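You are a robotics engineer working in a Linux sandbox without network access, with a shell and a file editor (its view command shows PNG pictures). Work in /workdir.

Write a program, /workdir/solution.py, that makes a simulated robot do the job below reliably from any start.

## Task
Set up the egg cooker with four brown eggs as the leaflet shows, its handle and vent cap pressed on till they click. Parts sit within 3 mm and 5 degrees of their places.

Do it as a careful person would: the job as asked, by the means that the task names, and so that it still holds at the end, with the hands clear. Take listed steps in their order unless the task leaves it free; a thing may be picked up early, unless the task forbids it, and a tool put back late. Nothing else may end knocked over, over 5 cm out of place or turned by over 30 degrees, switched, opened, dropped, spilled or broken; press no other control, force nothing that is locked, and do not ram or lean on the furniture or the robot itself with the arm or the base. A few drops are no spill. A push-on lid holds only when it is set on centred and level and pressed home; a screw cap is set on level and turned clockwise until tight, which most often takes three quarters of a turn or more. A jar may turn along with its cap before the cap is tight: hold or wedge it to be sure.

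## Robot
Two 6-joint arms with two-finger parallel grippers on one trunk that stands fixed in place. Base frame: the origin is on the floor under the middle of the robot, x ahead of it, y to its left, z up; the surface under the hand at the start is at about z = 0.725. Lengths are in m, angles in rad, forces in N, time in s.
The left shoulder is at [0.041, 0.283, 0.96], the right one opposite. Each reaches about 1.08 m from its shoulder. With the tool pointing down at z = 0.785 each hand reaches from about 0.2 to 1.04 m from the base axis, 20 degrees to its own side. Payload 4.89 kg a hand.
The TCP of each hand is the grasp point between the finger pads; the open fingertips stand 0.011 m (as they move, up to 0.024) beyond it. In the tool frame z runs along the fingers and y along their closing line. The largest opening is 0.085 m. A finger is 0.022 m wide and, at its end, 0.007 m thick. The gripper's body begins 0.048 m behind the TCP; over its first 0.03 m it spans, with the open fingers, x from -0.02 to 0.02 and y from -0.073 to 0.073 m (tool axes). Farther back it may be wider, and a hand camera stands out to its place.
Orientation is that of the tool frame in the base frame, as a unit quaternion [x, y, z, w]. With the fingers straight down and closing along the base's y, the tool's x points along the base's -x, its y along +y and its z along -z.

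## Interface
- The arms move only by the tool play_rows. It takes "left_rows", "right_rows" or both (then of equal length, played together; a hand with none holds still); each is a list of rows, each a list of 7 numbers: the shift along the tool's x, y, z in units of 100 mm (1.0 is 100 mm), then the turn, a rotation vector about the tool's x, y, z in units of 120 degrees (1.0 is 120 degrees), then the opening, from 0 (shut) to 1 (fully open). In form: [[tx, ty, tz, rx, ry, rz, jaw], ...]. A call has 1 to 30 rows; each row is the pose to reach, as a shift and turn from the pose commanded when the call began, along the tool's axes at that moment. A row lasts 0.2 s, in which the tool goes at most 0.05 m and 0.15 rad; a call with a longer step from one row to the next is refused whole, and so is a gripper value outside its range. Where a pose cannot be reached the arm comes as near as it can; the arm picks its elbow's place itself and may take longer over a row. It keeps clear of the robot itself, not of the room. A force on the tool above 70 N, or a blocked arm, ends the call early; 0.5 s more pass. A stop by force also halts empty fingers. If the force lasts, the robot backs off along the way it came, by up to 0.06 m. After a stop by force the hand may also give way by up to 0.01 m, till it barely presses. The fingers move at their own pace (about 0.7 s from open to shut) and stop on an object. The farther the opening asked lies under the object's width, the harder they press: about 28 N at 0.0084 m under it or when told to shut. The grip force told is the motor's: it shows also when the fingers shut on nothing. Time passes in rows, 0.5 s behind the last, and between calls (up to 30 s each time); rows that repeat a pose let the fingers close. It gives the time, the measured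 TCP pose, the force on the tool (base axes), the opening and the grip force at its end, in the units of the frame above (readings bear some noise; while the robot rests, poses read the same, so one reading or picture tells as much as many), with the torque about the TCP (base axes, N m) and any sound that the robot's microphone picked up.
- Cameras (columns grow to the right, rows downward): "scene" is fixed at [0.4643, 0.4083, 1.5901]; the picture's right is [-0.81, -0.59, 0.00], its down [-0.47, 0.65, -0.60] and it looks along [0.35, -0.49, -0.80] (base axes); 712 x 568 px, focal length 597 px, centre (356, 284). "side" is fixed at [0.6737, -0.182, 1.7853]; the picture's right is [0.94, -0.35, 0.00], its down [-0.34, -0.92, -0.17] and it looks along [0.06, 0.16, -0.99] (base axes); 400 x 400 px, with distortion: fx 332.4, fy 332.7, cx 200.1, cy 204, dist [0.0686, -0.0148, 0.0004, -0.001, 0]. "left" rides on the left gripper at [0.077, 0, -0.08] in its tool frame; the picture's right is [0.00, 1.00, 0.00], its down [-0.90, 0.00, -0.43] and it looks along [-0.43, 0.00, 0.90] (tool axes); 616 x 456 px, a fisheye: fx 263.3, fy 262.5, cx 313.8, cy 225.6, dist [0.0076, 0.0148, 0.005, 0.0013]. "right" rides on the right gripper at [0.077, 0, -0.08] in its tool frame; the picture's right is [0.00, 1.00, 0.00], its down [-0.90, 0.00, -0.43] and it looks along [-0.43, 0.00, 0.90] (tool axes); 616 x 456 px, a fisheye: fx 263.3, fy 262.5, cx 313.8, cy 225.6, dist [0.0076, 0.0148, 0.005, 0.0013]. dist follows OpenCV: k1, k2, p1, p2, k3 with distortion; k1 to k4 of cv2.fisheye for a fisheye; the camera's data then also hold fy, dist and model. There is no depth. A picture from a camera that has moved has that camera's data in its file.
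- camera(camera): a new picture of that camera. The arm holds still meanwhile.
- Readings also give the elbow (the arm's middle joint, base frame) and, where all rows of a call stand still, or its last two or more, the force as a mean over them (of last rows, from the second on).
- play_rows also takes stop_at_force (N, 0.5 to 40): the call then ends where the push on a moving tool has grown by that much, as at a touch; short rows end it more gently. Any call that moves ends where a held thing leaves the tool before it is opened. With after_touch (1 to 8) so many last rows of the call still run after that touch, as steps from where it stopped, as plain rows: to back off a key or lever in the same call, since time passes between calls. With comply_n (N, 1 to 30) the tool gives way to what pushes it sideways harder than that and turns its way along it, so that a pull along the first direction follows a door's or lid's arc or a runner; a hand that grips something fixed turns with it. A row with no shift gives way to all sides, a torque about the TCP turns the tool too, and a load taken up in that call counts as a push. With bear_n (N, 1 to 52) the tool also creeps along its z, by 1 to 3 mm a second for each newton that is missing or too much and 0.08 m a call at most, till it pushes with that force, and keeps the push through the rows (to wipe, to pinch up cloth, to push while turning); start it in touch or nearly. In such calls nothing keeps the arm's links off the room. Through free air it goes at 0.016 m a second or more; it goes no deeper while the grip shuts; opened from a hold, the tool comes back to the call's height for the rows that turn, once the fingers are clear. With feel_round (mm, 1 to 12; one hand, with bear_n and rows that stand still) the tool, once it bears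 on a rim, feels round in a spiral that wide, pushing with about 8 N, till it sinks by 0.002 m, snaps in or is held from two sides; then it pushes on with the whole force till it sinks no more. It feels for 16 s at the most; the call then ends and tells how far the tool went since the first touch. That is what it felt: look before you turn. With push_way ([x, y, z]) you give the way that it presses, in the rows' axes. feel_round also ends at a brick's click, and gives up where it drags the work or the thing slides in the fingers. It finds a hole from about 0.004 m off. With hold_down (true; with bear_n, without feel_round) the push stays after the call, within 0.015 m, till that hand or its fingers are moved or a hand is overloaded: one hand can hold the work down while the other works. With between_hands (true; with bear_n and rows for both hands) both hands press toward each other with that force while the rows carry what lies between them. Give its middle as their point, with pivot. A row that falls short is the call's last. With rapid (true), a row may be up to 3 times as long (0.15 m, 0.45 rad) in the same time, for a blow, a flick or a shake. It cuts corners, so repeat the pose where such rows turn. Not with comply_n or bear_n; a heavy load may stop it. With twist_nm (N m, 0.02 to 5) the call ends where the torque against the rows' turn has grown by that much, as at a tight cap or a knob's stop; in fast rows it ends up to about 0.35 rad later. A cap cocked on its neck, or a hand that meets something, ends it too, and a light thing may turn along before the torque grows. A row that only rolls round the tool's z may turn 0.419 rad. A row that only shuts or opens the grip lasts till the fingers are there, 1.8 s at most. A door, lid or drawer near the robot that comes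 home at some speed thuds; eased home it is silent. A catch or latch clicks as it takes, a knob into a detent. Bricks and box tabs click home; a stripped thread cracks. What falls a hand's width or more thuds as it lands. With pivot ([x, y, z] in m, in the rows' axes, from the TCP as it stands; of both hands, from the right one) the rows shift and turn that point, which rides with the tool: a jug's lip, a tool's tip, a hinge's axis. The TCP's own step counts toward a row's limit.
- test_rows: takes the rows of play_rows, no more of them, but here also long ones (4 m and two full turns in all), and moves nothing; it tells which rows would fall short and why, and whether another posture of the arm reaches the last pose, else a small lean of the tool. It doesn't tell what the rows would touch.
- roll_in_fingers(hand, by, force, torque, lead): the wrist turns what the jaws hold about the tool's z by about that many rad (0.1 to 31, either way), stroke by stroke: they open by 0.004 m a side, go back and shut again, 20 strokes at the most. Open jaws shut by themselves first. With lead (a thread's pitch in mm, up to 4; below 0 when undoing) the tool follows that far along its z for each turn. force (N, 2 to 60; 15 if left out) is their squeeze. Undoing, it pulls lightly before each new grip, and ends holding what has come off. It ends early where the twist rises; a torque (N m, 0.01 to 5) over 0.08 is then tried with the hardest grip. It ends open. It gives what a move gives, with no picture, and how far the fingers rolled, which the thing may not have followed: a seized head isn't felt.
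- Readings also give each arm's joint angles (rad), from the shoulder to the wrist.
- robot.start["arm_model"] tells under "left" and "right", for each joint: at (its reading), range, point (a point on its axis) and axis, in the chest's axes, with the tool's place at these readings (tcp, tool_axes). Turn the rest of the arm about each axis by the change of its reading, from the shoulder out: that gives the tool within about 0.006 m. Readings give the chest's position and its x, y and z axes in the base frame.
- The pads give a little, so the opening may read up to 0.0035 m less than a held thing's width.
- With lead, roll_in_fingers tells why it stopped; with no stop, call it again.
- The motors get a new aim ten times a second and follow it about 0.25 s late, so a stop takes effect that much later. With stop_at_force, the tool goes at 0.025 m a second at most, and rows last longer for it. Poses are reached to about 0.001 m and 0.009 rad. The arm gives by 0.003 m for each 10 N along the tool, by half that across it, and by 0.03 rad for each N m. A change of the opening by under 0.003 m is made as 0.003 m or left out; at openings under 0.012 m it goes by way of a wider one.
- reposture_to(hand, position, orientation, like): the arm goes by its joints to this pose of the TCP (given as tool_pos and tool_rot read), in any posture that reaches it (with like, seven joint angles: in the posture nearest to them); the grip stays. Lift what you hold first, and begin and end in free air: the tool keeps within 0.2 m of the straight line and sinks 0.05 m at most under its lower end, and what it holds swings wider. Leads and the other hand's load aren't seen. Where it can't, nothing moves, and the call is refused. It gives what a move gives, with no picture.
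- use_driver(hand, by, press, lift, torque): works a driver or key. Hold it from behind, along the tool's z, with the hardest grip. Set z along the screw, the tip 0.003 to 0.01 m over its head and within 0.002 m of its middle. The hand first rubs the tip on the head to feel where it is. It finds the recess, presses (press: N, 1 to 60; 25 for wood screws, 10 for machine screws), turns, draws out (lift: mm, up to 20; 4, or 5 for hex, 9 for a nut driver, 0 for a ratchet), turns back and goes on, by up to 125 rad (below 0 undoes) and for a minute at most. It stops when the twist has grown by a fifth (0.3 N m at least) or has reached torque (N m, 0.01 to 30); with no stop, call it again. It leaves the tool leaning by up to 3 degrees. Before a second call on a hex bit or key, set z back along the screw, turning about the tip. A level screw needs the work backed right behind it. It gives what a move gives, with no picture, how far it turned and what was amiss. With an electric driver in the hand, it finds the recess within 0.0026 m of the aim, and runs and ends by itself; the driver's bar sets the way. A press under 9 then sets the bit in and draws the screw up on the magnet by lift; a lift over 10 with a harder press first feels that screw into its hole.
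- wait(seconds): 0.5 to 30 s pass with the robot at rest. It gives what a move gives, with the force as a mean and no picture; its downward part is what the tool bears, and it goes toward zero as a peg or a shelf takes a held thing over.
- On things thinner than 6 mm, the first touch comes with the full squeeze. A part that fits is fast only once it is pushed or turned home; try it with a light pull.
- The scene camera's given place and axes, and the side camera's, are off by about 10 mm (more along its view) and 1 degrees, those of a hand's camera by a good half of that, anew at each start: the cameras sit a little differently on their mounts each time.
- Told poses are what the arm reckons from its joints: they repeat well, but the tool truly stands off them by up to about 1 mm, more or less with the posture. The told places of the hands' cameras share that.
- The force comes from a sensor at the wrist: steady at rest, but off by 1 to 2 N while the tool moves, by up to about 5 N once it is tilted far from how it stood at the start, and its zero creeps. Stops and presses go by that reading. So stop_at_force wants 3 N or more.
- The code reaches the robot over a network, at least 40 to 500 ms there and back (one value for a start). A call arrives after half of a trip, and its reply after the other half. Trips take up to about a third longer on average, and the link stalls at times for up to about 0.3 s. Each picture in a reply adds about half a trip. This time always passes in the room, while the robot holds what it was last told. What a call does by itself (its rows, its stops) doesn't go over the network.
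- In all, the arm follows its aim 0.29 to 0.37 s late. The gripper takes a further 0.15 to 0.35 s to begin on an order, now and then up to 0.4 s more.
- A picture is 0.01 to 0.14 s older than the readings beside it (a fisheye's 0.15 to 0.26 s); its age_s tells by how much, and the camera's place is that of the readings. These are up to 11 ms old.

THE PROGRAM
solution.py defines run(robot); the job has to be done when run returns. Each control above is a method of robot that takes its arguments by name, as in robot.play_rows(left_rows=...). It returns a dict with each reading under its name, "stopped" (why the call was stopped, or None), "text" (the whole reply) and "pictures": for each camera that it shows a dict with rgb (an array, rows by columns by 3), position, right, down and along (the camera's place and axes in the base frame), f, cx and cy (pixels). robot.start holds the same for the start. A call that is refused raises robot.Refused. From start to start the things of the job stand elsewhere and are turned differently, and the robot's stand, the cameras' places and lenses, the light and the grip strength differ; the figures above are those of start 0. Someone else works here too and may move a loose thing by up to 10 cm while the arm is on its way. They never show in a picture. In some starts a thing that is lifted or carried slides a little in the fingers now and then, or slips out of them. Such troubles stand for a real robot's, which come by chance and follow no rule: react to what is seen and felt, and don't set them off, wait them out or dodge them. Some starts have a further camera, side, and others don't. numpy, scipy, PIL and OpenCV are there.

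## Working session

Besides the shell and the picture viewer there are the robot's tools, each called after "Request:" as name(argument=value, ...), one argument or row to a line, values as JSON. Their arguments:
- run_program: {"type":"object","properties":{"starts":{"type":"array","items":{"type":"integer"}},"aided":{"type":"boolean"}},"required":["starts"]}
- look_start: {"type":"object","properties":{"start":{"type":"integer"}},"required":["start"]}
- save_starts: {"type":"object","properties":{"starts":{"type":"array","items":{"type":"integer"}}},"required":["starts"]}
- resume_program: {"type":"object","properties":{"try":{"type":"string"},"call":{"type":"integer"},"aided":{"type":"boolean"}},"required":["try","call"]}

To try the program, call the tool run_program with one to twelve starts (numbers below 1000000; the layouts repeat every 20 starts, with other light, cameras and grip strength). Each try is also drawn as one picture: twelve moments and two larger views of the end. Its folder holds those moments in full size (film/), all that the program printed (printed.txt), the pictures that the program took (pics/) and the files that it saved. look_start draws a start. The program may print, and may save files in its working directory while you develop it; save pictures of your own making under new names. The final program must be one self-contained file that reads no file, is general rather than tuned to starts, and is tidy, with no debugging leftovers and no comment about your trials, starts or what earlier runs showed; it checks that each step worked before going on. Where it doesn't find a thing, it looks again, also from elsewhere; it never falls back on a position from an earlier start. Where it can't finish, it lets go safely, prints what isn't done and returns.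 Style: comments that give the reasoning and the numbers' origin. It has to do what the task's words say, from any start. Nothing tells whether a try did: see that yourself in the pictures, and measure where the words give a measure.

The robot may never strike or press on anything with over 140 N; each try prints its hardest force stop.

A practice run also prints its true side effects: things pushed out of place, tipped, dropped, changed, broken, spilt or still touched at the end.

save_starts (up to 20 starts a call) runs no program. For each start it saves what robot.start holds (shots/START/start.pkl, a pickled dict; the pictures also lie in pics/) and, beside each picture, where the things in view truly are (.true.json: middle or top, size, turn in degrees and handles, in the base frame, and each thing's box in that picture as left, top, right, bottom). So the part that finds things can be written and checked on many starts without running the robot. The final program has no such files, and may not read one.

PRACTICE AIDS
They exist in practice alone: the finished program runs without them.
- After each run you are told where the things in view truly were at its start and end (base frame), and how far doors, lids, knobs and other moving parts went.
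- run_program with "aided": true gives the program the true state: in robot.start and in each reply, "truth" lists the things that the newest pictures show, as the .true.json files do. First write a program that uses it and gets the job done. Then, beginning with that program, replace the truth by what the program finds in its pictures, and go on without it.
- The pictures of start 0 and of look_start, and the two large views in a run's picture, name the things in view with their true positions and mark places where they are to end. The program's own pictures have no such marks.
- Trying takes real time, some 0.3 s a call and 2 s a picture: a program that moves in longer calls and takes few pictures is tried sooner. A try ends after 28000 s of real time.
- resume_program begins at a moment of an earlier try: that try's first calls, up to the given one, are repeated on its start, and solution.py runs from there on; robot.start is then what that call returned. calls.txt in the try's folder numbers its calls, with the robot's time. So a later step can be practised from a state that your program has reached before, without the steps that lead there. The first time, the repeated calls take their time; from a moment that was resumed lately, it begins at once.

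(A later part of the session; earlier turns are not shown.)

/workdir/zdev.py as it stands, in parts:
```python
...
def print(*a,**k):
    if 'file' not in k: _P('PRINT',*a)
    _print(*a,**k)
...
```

Request:
run_program(
  starts=[300,301,302,303,304,305,306,307,308,309,310,311],
)

```text
start 300: the program ran to its end; ended at 554 s after 301 calls; force stops 0; side effects: none; picture: runs/037_start300/film.png
truly, at the start (base frame, m): egg cooker base middle [0.789, -0.052, 0.757], turned -69.0 degrees; egg rack middle [0.861, 0.201, 0.745], turned -86.0 degrees; brown egg middle [0.666, 0.235, 0.767], turned -86.0 degrees; brown egg middle [0.74, 0.24, 0.767], turned -86.0 degrees; brown egg middle [0.671, 0.16, 0.767], turned -86.0 degrees; brown egg middle [0.746, 0.165, 0.767], turned -86.0 degrees; dome lid middle [0.874, -0.33, 0.786], turned -98.0 degrees; rack handle middle [0.729, -0.251, 0.769], turned -98.0 degrees; steam vent cap middle [0.714, -0.36, 0.745], turned -98.0 degrees; grey prep board middle [0.815, -0.323, 0.735], turned -98.0 degrees; yellow beaker middle [0.885, -0.55, 0.769], turned -90.0 degrees; green beaker middle [0.98, -0.505, 0.769], turned -90.0 degrees; white prep board middle [0.786, 0.206, 0.741], turned -86.0 degrees; yellow beaker lid middle [0.875, -0.655, 0.735], turned -90.0 degrees
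truly, at the end (base frame, m): egg cooker base middle [0.774, -0.052, 0.757], turned -69.0 degrees; egg rack middle [0.775, -0.053, 0.787], turned -68.0 degrees; brown egg middle [0.792, -0.012, 0.809], turned -19.0 degrees; brown egg middle [0.815, -0.07, 0.809], turned -108.0 degrees; brown egg middle [0.757, -0.094, 0.809], turned -20.0 degrees; brown egg middle [0.734, -0.035, 0.809], turned -106.0 degrees; dome lid middle [0.773, -0.052, 0.834], turned -103.0 degrees; rack handle middle [0.775, -0.053, 0.823], turned -98.0 degrees; steam vent cap middle [0.773, -0.052, 0.891], turned -101.0 degrees; white prep board middle [0.786, 0.206, 0.741], turned -86.0 degrees; grey prep board middle [0.815, -0.323, 0.735], turned -98.0 degrees; yellow beaker middle [0.885, -0.55, 0.769], turned -90.0 degrees
vent cap onto the lid: the cap slipped out of the fingers
The egg cooker is set up.

start 301: the program ran to its end; ended at 482 s after 271 calls; force stops 0; side effects: none; picture: runs/037_start301/film.png
truly, at the start (base frame, m): egg cooker base middle [0.818, -0.038, 0.757], turned -86.0 degrees; egg rack middle [0.881, 0.205, 0.745], turned -97.0 degrees; brown egg middle [0.695, 0.275, 0.767], turned -97.0 degrees; brown egg middle [0.77, 0.266, 0.767], turned -97.0 degrees; brown egg middle [0.687, 0.2, 0.767], turned -97.0 degrees; brown egg middle [0.761, 0.192, 0.767], turned -97.0 degrees; dome lid middle [0.826, -0.292, 0.786], turned -96.0 degrees; rack handle middle [0.678, -0.216, 0.769], turned -96.0 degrees; steam vent cap middle [0.667, -0.326, 0.745], turned -96.0 degrees; grey prep board middle [0.766, -0.286, 0.735], turned -96.0 degrees; white prep board middle [0.808, 0.224, 0.741], turned -97.0 degrees; yellow beaker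 middle [0.885, -0.55, 0.769], turned -90.0 degrees; green beaker middle [0.98, -0.505, 0.769], turned -90.0 degrees
truly, at the end (base frame, m): egg cooker base middle [0.784, -0.035, 0.757], turned -84.0 degrees; egg rack middle [0.784, -0.034, 0.787], turned -83.0 degrees; brown egg middle [0.812, 0.001, 0.809], turned -46.0 degrees; brown egg middle [0.819, -0.062, 0.809], turned -135.0 degrees; brown egg middle [0.757, -0.069, 0.809], turned -45.0 degrees; brown egg middle [0.749, -0.007, 0.809], turned -135.0 degrees; dome lid middle [0.785, -0.034, 0.834], turned -97.0 degrees; rack handle middle [0.784, -0.034, 0.823], turned -96.0 degrees; steam vent cap middle [0.785, -0.034, 0.891], turned -97.0 degrees; grey prep board middle [0.766, -0.286, 0.735], turned -96.0 degrees; white prep board middle [0.808, 0.224, 0.741], turned -97.0 degrees; yellow beaker middle [0.885, -0.55, 0.769], turned -90.0 degrees
The egg cooker is set up.

start 302: the program ran to its end; ended at 566 s after 299 calls; force stops 0; side effects: none; picture: runs/037_start302/film.png
truly, at the start (base frame, m): egg cooker base middle [0.851, -0.068, 0.757], turned -111.0 degrees; egg rack middle [0.825, 0.172, 0.745], turned -88.0 degrees; brown egg middle [0.631, 0.212, 0.767], turned -88.0 degrees; brown egg middle [0.706, 0.215, 0.767], turned -88.0 degrees; brown egg middle [0.633, 0.137, 0.767], turned -88.0 degrees; brown egg middle [0.708, 0.14, 0.767], turned -88.0 degrees; dome lid middle [0.823, -0.309, 0.786], turned -91.0 degrees; rack handle middle [0.669, -0.246, 0.769], turned -91.0 degrees; steam vent cap middle [0.667, -0.356, 0.745], turned -91.0 degrees; grey prep board middle [0.763, -0.308, 0.735], turned -91.0 degrees; white prep board middle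 [0.749, 0.179, 0.741], turned -88.0 degrees; yellow beaker middle [0.885, -0.55, 0.769], turned -90.0 degrees
truly, at the end (base frame, m): egg cooker base middle [0.764, -0.074, 0.757], turned -116.0 degrees; egg rack middle [0.765, -0.075, 0.787], turned -116.0 degrees; brown egg middle [0.807, -0.06, 0.809], turned -70.0 degrees; brown egg middle [0.779, -0.117, 0.809], turned -160.0 degrees; brown egg middle [0.722, -0.089, 0.809], turned -70.0 degrees; brown egg middle [0.75, -0.032, 0.809], turned -160.0 degrees; dome lid middle [0.764, -0.074, 0.834], turned -90.0 degrees; rack handle middle [0.765, -0.075, 0.823], turned -92.0 degrees; steam vent cap middle [0.764, -0.074, 0.891], turned -91.0 degrees; grey prep board middle [0.763, -0.308, 0.735], turned -91.0 degrees; white prep board middle [0.749, 0.179, 0.741], turned -88.0 degrees; yellow beaker middle [0.885, -0.55, 0.769], turned -90.0 degrees
egg 4 into its cup: the egg doesn't stand upright in its cup
The egg cooker is set up.

start 303: the program ran to its end; ended at 506 s after 279 calls; force stops 0; side effects: none; picture: runs/037_start303/film.png
truly, at the start (base frame, m): egg cooker base middle [0.821, -0.061, 0.757], turned -79.0 degrees; egg rack middle [0.893, 0.183, 0.745], turned -91.0 degrees; brown egg middle [0.702, 0.235, 0.767], turned -91.0 degrees; brown egg middle [0.777, 0.233, 0.767], turned -91.0 degrees; brown egg middle [0.7, 0.16, 0.767], turned -91.0 degrees; brown egg middle [0.775, 0.158, 0.767], turned -91.0 degrees; dome lid middle [0.889, -0.308, 0.786], turned -89.0 degrees; rack handle middle [0.734, -0.25, 0.769], turned -89.0 degrees; steam vent cap middle [0.735, -0.36, 0.745], turned -89.0 degrees; white prep board middle [0.818, 0.195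, 0.741], turned -91.0 degrees; grey prep board middle [0.829, -0.309, 0.735], turned -89.0 degrees; yellow beaker middle [0.885, -0.55, 0.769], turned -90.0 degrees
truly, at the end (base frame, m): egg cooker base middle [0.769, -0.064, 0.757], turned -81.0 degrees; egg rack middle [0.77, -0.064, 0.787], turned -81.0 degrees; brown egg middle [0.796, -0.028, 0.809], turned -37.0 degrees; brown egg middle [0.806, -0.09, 0.809], turned -127.0 degrees; brown egg middle [0.743, -0.1, 0.809], turned -38.0 degrees; brown egg middle [0.734, -0.038, 0.809], turned -133.0 degrees; dome lid middle [0.769, -0.064, 0.834], turned -89.0 degrees; rack handle middle [0.77, -0.064, 0.823], turned -90.0 degrees; steam vent cap middle [0.769, -0.064, 0.891], turned -90.0 degrees; grey prep board middle [0.829, -0.309, 0.735], turned -89.0 degrees; white prep board middle [0.818, 0.195, 0.741], turned -91.0 degrees; yellow beaker middle [0.885, -0.55, 0.769], turned -90.0 degrees
The egg cooker is set up.

start 304: the program ran to its end; ended at 447 s after 270 calls; force stops 0; side effects: none; picture: runs/037_start304/film.png
truly, at the start (base frame, m): egg cooker base middle [0.808, -0.084, 0.757], turned -98.0 degrees; egg rack middle [0.876, 0.2, 0.745], turned -99.0 degrees; brown egg middle [0.693, 0.277, 0.767], turned -99.0 degrees; brown egg middle [0.767, 0.265, 0.767], turned -99.0 degrees; brown egg middle [0.682, 0.202, 0.767], turned -99.0 degrees; brown egg middle [0.756, 0.191, 0.767], turned -99.0 degrees; dome lid middle [0.808, -0.36, 0.786], turned -96.0 degrees; rack handle middle [0.66, -0.284, 0.769], turned -96.0 degrees; steam vent cap middle [0.649, -0.394, 0.745], turned -96.0 degrees; white prep board middle [0.803, 0.221, 0.741],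 turned -99.0 degrees; grey prep board middle [0.748, -0.354, 0.735], turned -96.0 degrees
truly, at the end (base frame, m): egg cooker base middle [0.754, -0.086, 0.757], turned -99.0 degrees; egg rack middle [0.755, -0.087, 0.787], turned -99.0 degrees; brown egg middle [0.781, -0.123, 0.809], turned -153.0 degrees; brown egg middle [0.791, -0.061, 0.809], turned -63.0 degrees; brown egg middle [0.719, -0.113, 0.809], turned -63.0 degrees; brown egg middle [0.729, -0.051, 0.809], turned -153.0 degrees; dome lid middle [0.754, -0.087, 0.834], turned -96.0 degrees; rack handle middle [0.755, -0.087, 0.823], turned -96.0 degrees; steam vent cap middle [0.754, -0.087, 0.891], turned -96.0 degrees; grey prep board middle [0.748, -0.354, 0.735], turned -96.0 degrees; white prep board middle [0.803, 0.221, 0.741], turned -99.0 degrees; yellow beaker middle [0.885, -0.55, 0.769], turned -90.0 degrees
The egg cooker is set up.

start 305: the program ran to its end; ended at 455 s after 281 calls; force stops 0; side effects: none; picture: runs/037_start305/film.png
truly, at the start (base frame, m): egg cooker base middle [0.841, -0.039, 0.757], turned -79.0 degrees; egg rack middle [0.875, 0.198, 0.745], turned -95.0 degrees; brown egg middle [0.688, 0.263, 0.767], turned -95.0 degrees; brown egg middle [0.763, 0.256, 0.767], turned -95.0 degrees; brown egg middle [0.681, 0.189, 0.767], turned -95.0 degrees; brown egg middle [0.756, 0.182, 0.767], turned -95.0 degrees; dome lid middle [0.811, -0.303, 0.786], turned -94.0 degrees; rack handle middle [0.66, -0.232, 0.769], turned -94.0 degrees; steam vent cap middle [0.653, -0.341, 0.745], turned -94.0 degrees; grey prep board middle [0.751, -0.298, 0.735], turned -94.0 degrees; white prep board middle [0.802, 0.215, 0.741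], turned -95.0 degrees
truly, at the end (base frame, m): egg cooker base middle [0.783, -0.042, 0.757], turned -81.0 degrees; egg rack middle [0.783, -0.042, 0.787], turned -82.0 degrees; brown egg middle [0.748, -0.015, 0.809], turned -131.0 degrees; brown egg middle [0.819, -0.068, 0.809], turned -132.0 degrees; brown egg middle [0.757, -0.077, 0.809], turned -42.0 degrees; brown egg middle [0.81, -0.006, 0.809], turned -42.0 degrees; dome lid middle [0.783, -0.042, 0.834], turned -94.0 degrees; rack handle middle [0.783, -0.042, 0.823], turned -94.0 degrees; steam vent cap middle [0.783, -0.042, 0.891], turned -94.0 degrees; grey prep board middle [0.751, -0.298, 0.735], turned -94.0 degrees; white prep board middle [0.802, 0.215, 0.741], turned -95.0 degrees; yellow beaker middle [0.885, -0.55, 0.769], turned -90.0 degrees
lid onto the base: the lid is no longer where it was seen
The egg cooker is set up.

start 306: the program ran to its end; ended at 703 s after 438 calls; force stops 0; side effects: none; picture: runs/037_start306/film.png
truly, at the start (base frame, m): egg cooker base middle [0.784, -0.067, 0.757], turned -84.0 degrees; egg rack middle [0.874, 0.178, 0.745], turned -104.0 degrees; brown egg middle [0.699, 0.272, 0.767], turned -104.0 degrees; brown egg middle [0.772, 0.253, 0.767], turned -104.0 degrees; brown egg middle [0.68, 0.2, 0.767], turned -104.0 degrees; brown egg middle [0.753, 0.181, 0.767], turned -104.0 degrees; dome lid middle [0.82, -0.33, 0.786], turned -75.0 degrees; rack handle middle [0.655, -0.311, 0.769], turned -75.0 degrees; steam vent cap middle [0.683, -0.418, 0.745], turned -75.0 degrees; white prep board middle [0.803, 0.207, 0.741], turned -104.0 degrees; grey prep board middle [0.762, -0.345, 0.735], turned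 -75.0 degrees; yellow beaker middle [0.885, -0.55, 0.769], turned -90.0 degrees; green beaker middle [0.98, -0.505, 0.769], turned -90.0 degrees
truly, at the end (base frame, m): egg cooker base middle [0.777, -0.049, 0.757], turned -87.0 degrees; egg rack middle [0.777, -0.049, 0.787], turned -87.0 degrees; brown egg middle [0.744, -0.02, 0.809], turned -147.0 degrees; brown egg middle [0.747, -0.082, 0.809], turned -56.0 degrees; brown egg middle [0.81, -0.079, 0.809], turned -147.0 degrees; brown egg middle [0.806, -0.016, 0.809], turned -54.0 degrees; dome lid middle [0.777, -0.049, 0.834], turned -75.0 degrees; rack handle middle [0.777, -0.049, 0.823], turned -54.0 degrees; steam vent cap middle [0.777, -0.049, 0.891], turned -76.0 degrees; grey prep board middle [0.762, -0.345, 0.735], turned -75.0 degrees; white prep board middle [0.803, 0.206, 0.741], turned -104.0 degrees; yellow beaker middle [0.885, -0.55, 0.769], turned -90.0 degrees
rack into the base: the rack slipped out of the fingers
handle into the rack: the handle slipped out of the fingers
The handle has fallen over.
The handle has fallen over.
egg 4 into its cup: the egg doesn't stand upright in its cup
egg 4 into its cup: the egg doesn't stand upright in its cup
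The egg cooker is set up.

start 307: the program ran to its end; ended at 446 s after 271 calls; force stops 0; side effects: none; picture: runs/037_start307/film.png
truly, at the start (base frame, m): egg cooker base middle [0.827, -0.039, 0.757], turned -92.0 degrees; egg rack middle [0.88, 0.176, 0.745], turned -96.0 degrees; brown egg middle [0.694, 0.245, 0.767], turned -96.0 degrees; brown egg middle [0.768, 0.237, 0.767], turned -96.0 degrees; brown egg middle [0.685, 0.171, 0.767], turned -96.0 degrees; brown egg middle [0.76, 0.162, 0.767], turned -96.0 degrees; dome lid middle [0.868, -0.313, 0.786], turned -107.0 degrees; rack handle middle [0.737, -0.211, 0.769], turned -107.0 degrees; steam vent cap middle [0.705, -0.316, 0.745], turned -107.0 degrees; white prep board middle [0.806, 0.195, 0.741], turned -96.0 degrees; grey prep board middle [0.81, -0.296, 0.735], turned -107.0 degrees
truly, at the end (base frame, m): egg cooker base middle [0.782, -0.041, 0.757], turned -93.0 degrees; egg rack middle [0.782, -0.041, 0.787], turned -92.0 degrees; brown egg middle [0.812, -0.073, 0.809], turned -144.0 degrees; brown egg middle [0.815, -0.011, 0.809], turned -53.0 degrees; brown egg middle [0.752, -0.008, 0.809], turned -143.0 degrees; brown egg middle [0.749, -0.071, 0.809], turned -53.0 degrees; dome lid middle [0.781, -0.041, 0.834], turned -107.0 degrees; rack handle middle [0.782, -0.041, 0.823], turned -107.0 degrees; steam vent cap middle [0.781, -0.041, 0.891], turned -106.0 degrees; grey prep board middle [0.81, -0.296, 0.735], turned -107.0 degrees; white prep board middle [0.806, 0.195, 0.741], turned -96.0 degrees; yellow beaker middle [0.885, -0.55, 0.769], turned -90.0 degrees
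The egg cooker is set up.

start 308: the program ran to its end; ended at 526 s after 353 calls; force stops 0; side effects: none; picture: runs/037_start308/film.png
truly, at the start (base frame, m): egg cooker base middle [0.876, -0.045, 0.757], turned -92.0 degrees; egg rack middle [0.877, 0.185, 0.745], turned -104.0 degrees; brown egg middle [0.702, 0.277, 0.767], turned -104.0 degrees; brown egg middle [0.775, 0.259, 0.767], turned -104.0 degrees; brown egg middle [0.684, 0.205, 0.767], turned -104.0 degrees; brown egg middle [0.757, 0.186, 0.767], turned -104.0 degrees; dome lid middle [0.861, -0.288, 0.786], turned -84.0 degrees; rack handle middle [0.701, -0.245, 0.769], turned -84.0 degrees; steam vent cap middle [0.713, -0.354, 0.745], turned -84.0 degrees; white prep board middle [0.807, 0.213, 0.741], turned -104.0 degrees; grey prep board middle [0.802, -0.295, 0.735], turned -84.0 degrees
truly, at the end (base frame, m): egg cooker base middle [0.779, -0.046, 0.757], turned -94.0 degrees; egg rack middle [0.779, -0.046, 0.787], turned -92.0 degrees; brown egg middle [0.812, -0.015, 0.809], turned -61.0 degrees; brown egg middle [0.748, -0.013, 0.809], turned -151.0 degrees; brown egg middle [0.809, -0.078, 0.809], turned -151.0 degrees; brown egg middle [0.746, -0.076, 0.809], turned -62.0 degrees; dome lid middle [0.779, -0.047, 0.834], turned -84.0 degrees; rack handle middle [0.779, -0.046, 0.823], turned -83.0 degrees; steam vent cap middle [0.779, -0.047, 0.891], turned -84.0 degrees; grey prep board middle [0.802, -0.295, 0.735], turned -84.0 degrees; white prep board middle [0.807, 0.212, 0.741], turned -104.0 degrees; yellow beaker middle [0.885, -0.55, 0.769], turned -90.0 degrees
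egg 4 into its cup: the egg doesn't stand upright in its cup
The egg cooker is set up.

start 309: the program ran to its end; ended at 457 s after 266 calls; force stops 0; side effects: none; picture: runs/037_start309/film.png
truly, at the start (base frame, m): egg cooker base middle [0.782, -0.051, 0.757], turned -99.0 degrees; egg rack middle [0.839, 0.18, 0.745], turned -86.0 degrees; brown egg middle [0.644, 0.213, 0.767], turned -86.0 degrees; brown egg middle [0.719, 0.219, 0.767], turned -86.0 degrees; brown egg middle [0.649, 0.138, 0.767], turned -86.0 degrees; brown egg middle [0.724, 0.144, 0.767], turned -86.0 degrees; dome lid middle [0.875, -0.328, 0.786], turned -92.0 degrees; rack handle middle [0.722, -0.263, 0.769], turned -92.0 degrees; steam vent cap middle [0.719, -0.373, 0.745], turned -92.0 degrees; grey prep board middle [0.815, -0.326, 0.735], turned -92.0 degrees; yellow beaker middle [0.885, -0.55, 0.769], turned -90.0 degrees; white prep board middle [0.764, 0.184, 0.741], turned -86.0 degrees; green beaker middle [0.98, -0.505, 0.769], turned -90.0 degrees; yellow beaker lid middle [0.875, -0.655, 0.735], turned -90.0 degrees
truly, at the end (base frame, m): egg cooker base middle [0.782, -0.051, 0.757], turned -99.0 degrees; egg rack middle [0.783, -0.051, 0.787], turned -99.0 degrees; brown egg middle [0.82, -0.025, 0.809], turned -50.0 degrees; brown egg middle [0.809, -0.087, 0.809], turned -140.0 degrees; brown egg middle [0.747, -0.077, 0.809], turned -51.0 degrees; brown egg middle [0.757, -0.015, 0.809], turned -136.0 degrees; dome lid middle [0.782, -0.05, 0.834], turned -92.0 degrees; rack handle middle [0.783, -0.051, 0.823], turned -92.0 degrees; steam vent cap middle [0.782, -0.05, 0.891], turned -92.0 degrees; white prep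 board middle [0.764, 0.184, 0.741], turned -86.0 degrees; grey prep board middle [0.815, -0.326, 0.735], turned -92.0 degrees; yellow beaker middle [0.885, -0.55, 0.769], turned -90.0 degrees
The egg cooker is set up.

start 310: the program ran to its end; ended at 482 s after 273 calls; force stops 0; side effects: none; picture: runs/037_start310/film.png
truly, at the start (base frame, m): egg cooker base middle [0.776, -0.037, 0.757], turned -68.0 degrees; egg rack middle [0.876, 0.234, 0.745], turned -83.0 degrees; brown egg middle [0.679, 0.256, 0.767], turned -83.0 degrees; brown egg middle [0.754, 0.266, 0.767], turned -83.0 degrees; brown egg middle [0.689, 0.182, 0.767], turned -83.0 degrees; brown egg middle [0.763, 0.191, 0.767], turned -83.0 degrees; dome lid middle [0.829, -0.281, 0.786], turned -85.0 degrees; rack handle middle [0.67, -0.235, 0.769], turned -85.0 degrees; steam vent cap middle [0.68, -0.345, 0.745], turned -85.0 degrees; grey prep board middle [0.77, -0.286, 0.735], turned -85.0 degrees; yellow beaker middle [0.885, -0.55, 0.769], turned -90.0 degrees; white prep board middle [0.801, 0.234, 0.741], turned -83.0 degrees
truly, at the end (base frame, m): egg cooker base middle [0.776, -0.037, 0.757], turned -68.0 degrees; egg rack middle [0.776, -0.037, 0.787], turned -68.0 degrees; brown egg middle [0.794, 0.004, 0.809], turned -15.0 degrees; brown egg middle [0.817, -0.054, 0.809], turned -105.0 degrees; brown egg middle [0.759, -0.078, 0.809], turned -16.0 degrees; brown egg middle [0.735, -0.019, 0.809], turned -106.0 degrees; dome lid middle [0.777, -0.038, 0.834], turned -85.0 degrees; rack handle middle [0.776, -0.037, 0.823], turned -84.0 degrees; steam vent cap middle [0.777, -0.038, 0.891], turned -85.0 degrees; grey prep board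 middle [0.77, -0.286, 0.735], turned -85.0 degrees; white prep board middle [0.801, 0.234, 0.741], turned -83.0 degrees; yellow beaker middle [0.885, -0.55, 0.769], turned -90.0 degrees
The egg cooker is set up.

start 311: the program ran to its end; ended at 437 s after 271 calls; force stops 0; side effects: none; picture: runs/037_start311/film.png
truly, at the start (base frame, m): egg cooker base middle [0.788, -0.055, 0.757], turned -99.0 degrees; egg rack middle [0.884, 0.181, 0.745], turned -87.0 degrees; brown egg middle [0.689, 0.217, 0.767], turned -87.0 degrees; brown egg middle [0.764, 0.221, 0.767], turned -87.0 degrees; brown egg middle [0.693, 0.142, 0.767], turned -87.0 degrees; brown egg middle [0.768, 0.146, 0.767], turned -87.0 degrees; dome lid middle [0.835, -0.323, 0.786], turned -102.0 degrees; rack handle middle [0.696, -0.233, 0.769], turned -102.0 degrees; steam vent cap middle [0.673, -0.34, 0.745], turned -102.0 degrees; grey prep board middle [0.777, -0.311, 0.735], turned -102.0 degrees; yellow beaker middle [0.885, -0.55, 0.769], turned -90.0 degrees; white prep board middle [0.808, 0.186, 0.741], turned -87.0 degrees; green beaker middle [0.98, -0.505, 0.769], turned -90.0 degrees; yellow beaker lid middle [0.875, -0.655, 0.735], turned -90.0 degrees
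truly, at the end (base frame, m): egg cooker base middle [0.774, -0.055, 0.757], turned -99.0 degrees; egg rack middle [0.775, -0.055, 0.787], turned -99.0 degrees; brown egg middle [0.811, -0.029, 0.809], turned -50.0 degrees; brown egg middle [0.801, -0.091, 0.809], turned -140.0 degrees; brown egg middle [0.739, -0.082, 0.809], turned -50.0 degrees; brown egg middle [0.748, -0.019, 0.809], turned -140.0 degrees; dome lid middle [0.774, -0.055, 0.834], turned -103.0 degrees; rack handle middle [0.775, -0.055, 0.823], turned -102.0 degrees; steam vent cap middle [0.774, -0.055, 0.891], turned -102.0 degrees; grey prep board middle [0.777, -0.311, 0.735], turned -102.0 degrees; white prep board middle [0.808, 0.186, 0.741], turned -87.0 degrees; yellow beaker middle [0.885, -0.55, 0.769], turned -90.0 degrees
The egg cooker is set up.
```

```bash
cd /workdir && ls runs/037_start306 && cat > chk.py <<'EOF'
import numpy as np
# true end poses as the run_program reply gave them: base, base yaw, rack, rack yaw, eggs, lid, handle, cap (mm)
D={
300:((774,-52),-69,(775,-53),-68,[(792,-12),(815,-70),(757,-94),(734,-35)],(773,-52),(775,-53),(773,-52)),
301:((784,-35),-84,(784,-34),-83,[(812,1),(819,-62),(757,-69),(749,-7)],(785,-34),(784,-34),(785,-34)),
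302:((764,-74),-116,(765,-75),-116,[(807,-60),(779,-117),(722,-89),(750,-32)],(764,-74),(765,-75),(764,-74)),
303:((769,-64),-81,(770,-64),-81,[(796,-28),(806,-90),(743,-100),(734,-38)],(769,-64),(770,-64),(769,-64)),
304:((754,-86),-99,(755,-87),-99,[(781,-123),(791,-61),(719,-113),(729,-51)],(754,-87),(755,-87),(754,-87)),
305:((783,-42),-81,(783,-42),-82,[(748,-15),(819,-68),(757,-77),(810,-6)],(783,-42),(783,-42),(783,-42)),
306:((777,-49),-87,(777,-49),-87,[(744,-20),(747,-82),(810,-79),(806,-16)],(777,-49),(777,-49),(777,-49)),
307:((782,-41),-93,(782,-41),-92,[(812,-73),(815,-11),(752,-8),(749,-71)],(781,-41),(782,-41),(781,-41)),
308:((779,-46),-94,(779,-46),-92,[(812,-15),(748,-13),(809,-78),(746,-76)],(779,-47),(779,-46),(779,-47)),
309:((782,-51),-99,(783,-51),-99,[(820,-25),(809,-87),(747,-77),(757,-15)],(782,-50),(783,-51),(782,-50)),
310:((776,-37),-68,(776,-37),-68,[(794,4),(817,-54),(759,-78),(735,-19)],(777,-38),(776,-37),(777,-38)),
311:((774,-55),-99,(775,-55),-99,[(811,-29),(801,-91),(739,-82),(748,-19)],(774,-55),(775,-55),(774,-55))}
c=lambda p:complex(*p)
for s,(b,by,r,ry,E,l,h,k) in D.items():
    cups=lambda m,y:[c(m)+44.5*np.exp(1j*np.radians(y+45+90*i)) for i in range(4)]
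    e=lambda m,y:max(min(abs(c(q)-u) for u in cups(m,y)) for q in E)
    print(s,f'rack {abs(c(r)-c(b)):.1f} mm {abs(ry-by)} deg | eggs to rack {e(r,ry):.1f} to base {e(b,by):.1f} | handle {abs(c(h)-c(r)):.1f} lid {abs(c(l)-c(b)):.1f} cap {abs(c(k)-c(l)):.1f}')
EOF
python3 chk.py; md5sum solution.py solution_final_037.py; grep -i "hardest\|force" runs/037_start3*/printed.txt | head
```

```text
calls.txt
film
film.png
pics
printed.txt
solution.py
300 rack 1.4 mm 1 deg | eggs to rack 1.0 to base 1.7 | handle 0.0 lid 1.0 cap 0.0
301 rack 1.0 mm 1 deg | eggs to rack 0.6 to base 1.4 | handle 0.0 lid 1.4 cap 0.0
302 rack 1.4 mm 0 deg | eggs to rack 1.1 to base 1.1 | handle 0.0 lid 0.0 cap 0.0
303 rack 1.0 mm 0 deg | eggs to rack 0.8 to base 1.0 | handle 0.0 lid 0.0 cap 0.0
304 rack 1.4 mm 0 deg | eggs to rack 0.2 to base 1.5 | handle 0.0 lid 1.0 cap 0.0
305 rack 0.0 mm 1 deg | eggs to rack 0.9 to base 1.3 | handle 0.0 lid 0.0 cap 0.0
306 rack 0.0 mm 0 deg | eggs to rack 0.8 to base 0.8 | handle 0.0 lid 0.0 cap 0.0
307 rack 0.0 mm 1 deg | eggs to rack 0.6 to base 1.1 | handle 0.0 lid 1.0 cap 0.0
308 rack 0.0 mm 2 deg | eggs to rack 0.8 to base 1.9 | handle 0.0 lid 1.0 cap 0.0
309 rack 1.0 mm 0 deg | eggs to rack 1.0 to base 2.0 | handle 0.0 lid 1.0 cap 0.0
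310 rack 0.0 mm 0 deg | eggs to rack 0.6 to base 0.6 | handle 0.0 lid 1.4 cap 0.0
311 rack 1.0 mm 0 deg | eggs to rack 0.8 to base 1.3 | handle 0.0 lid 0.0 cap 0.0
605120c2f4e45259b2f0137a87cecb63  solution.py
605120c2f4e45259b2f0137a87cecb63  solution_final_037.py
```

View /workdir/runs/037_start306/film.png

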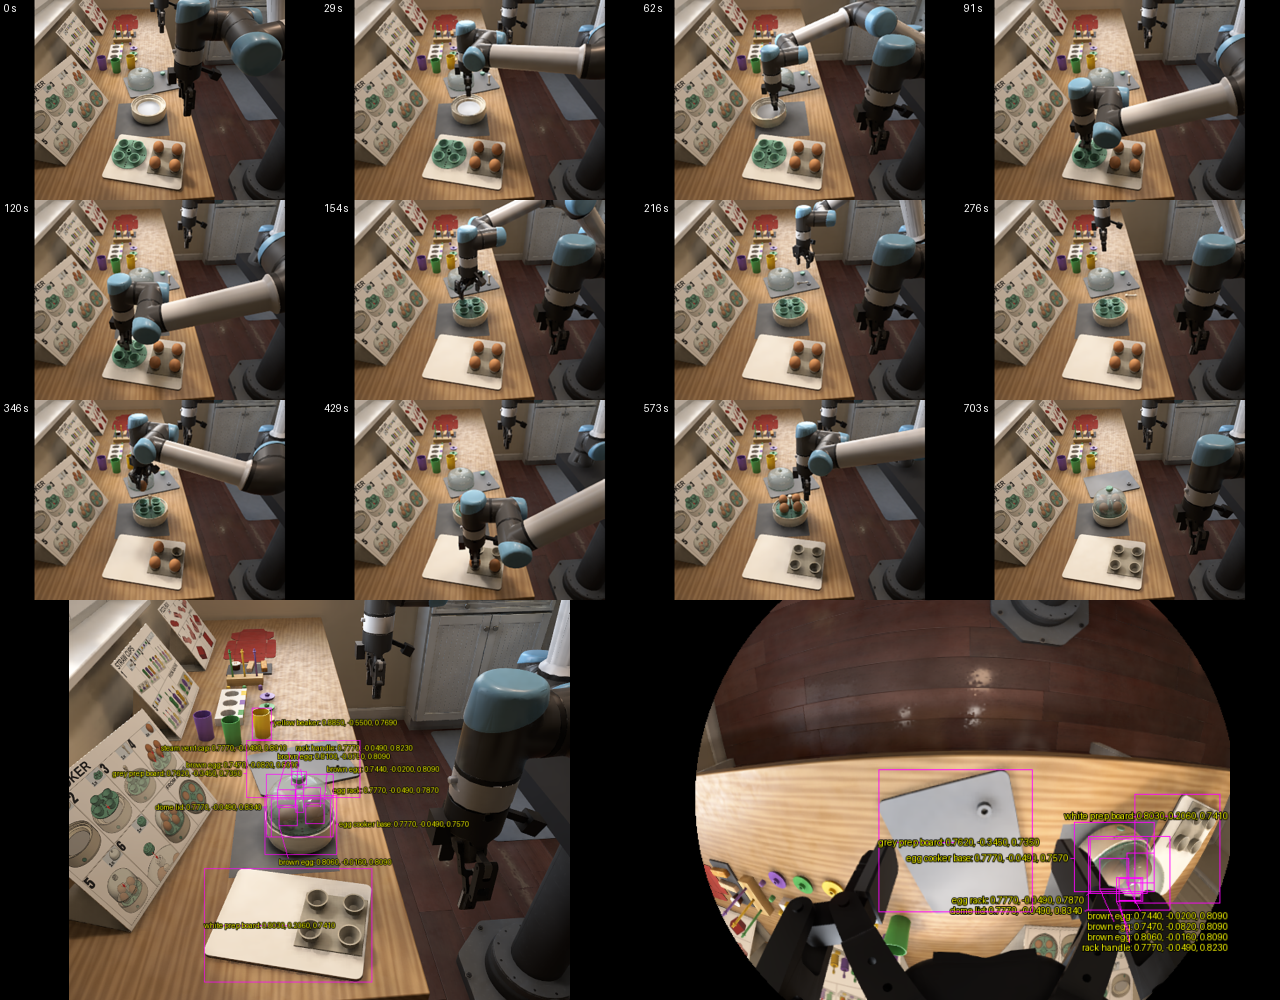

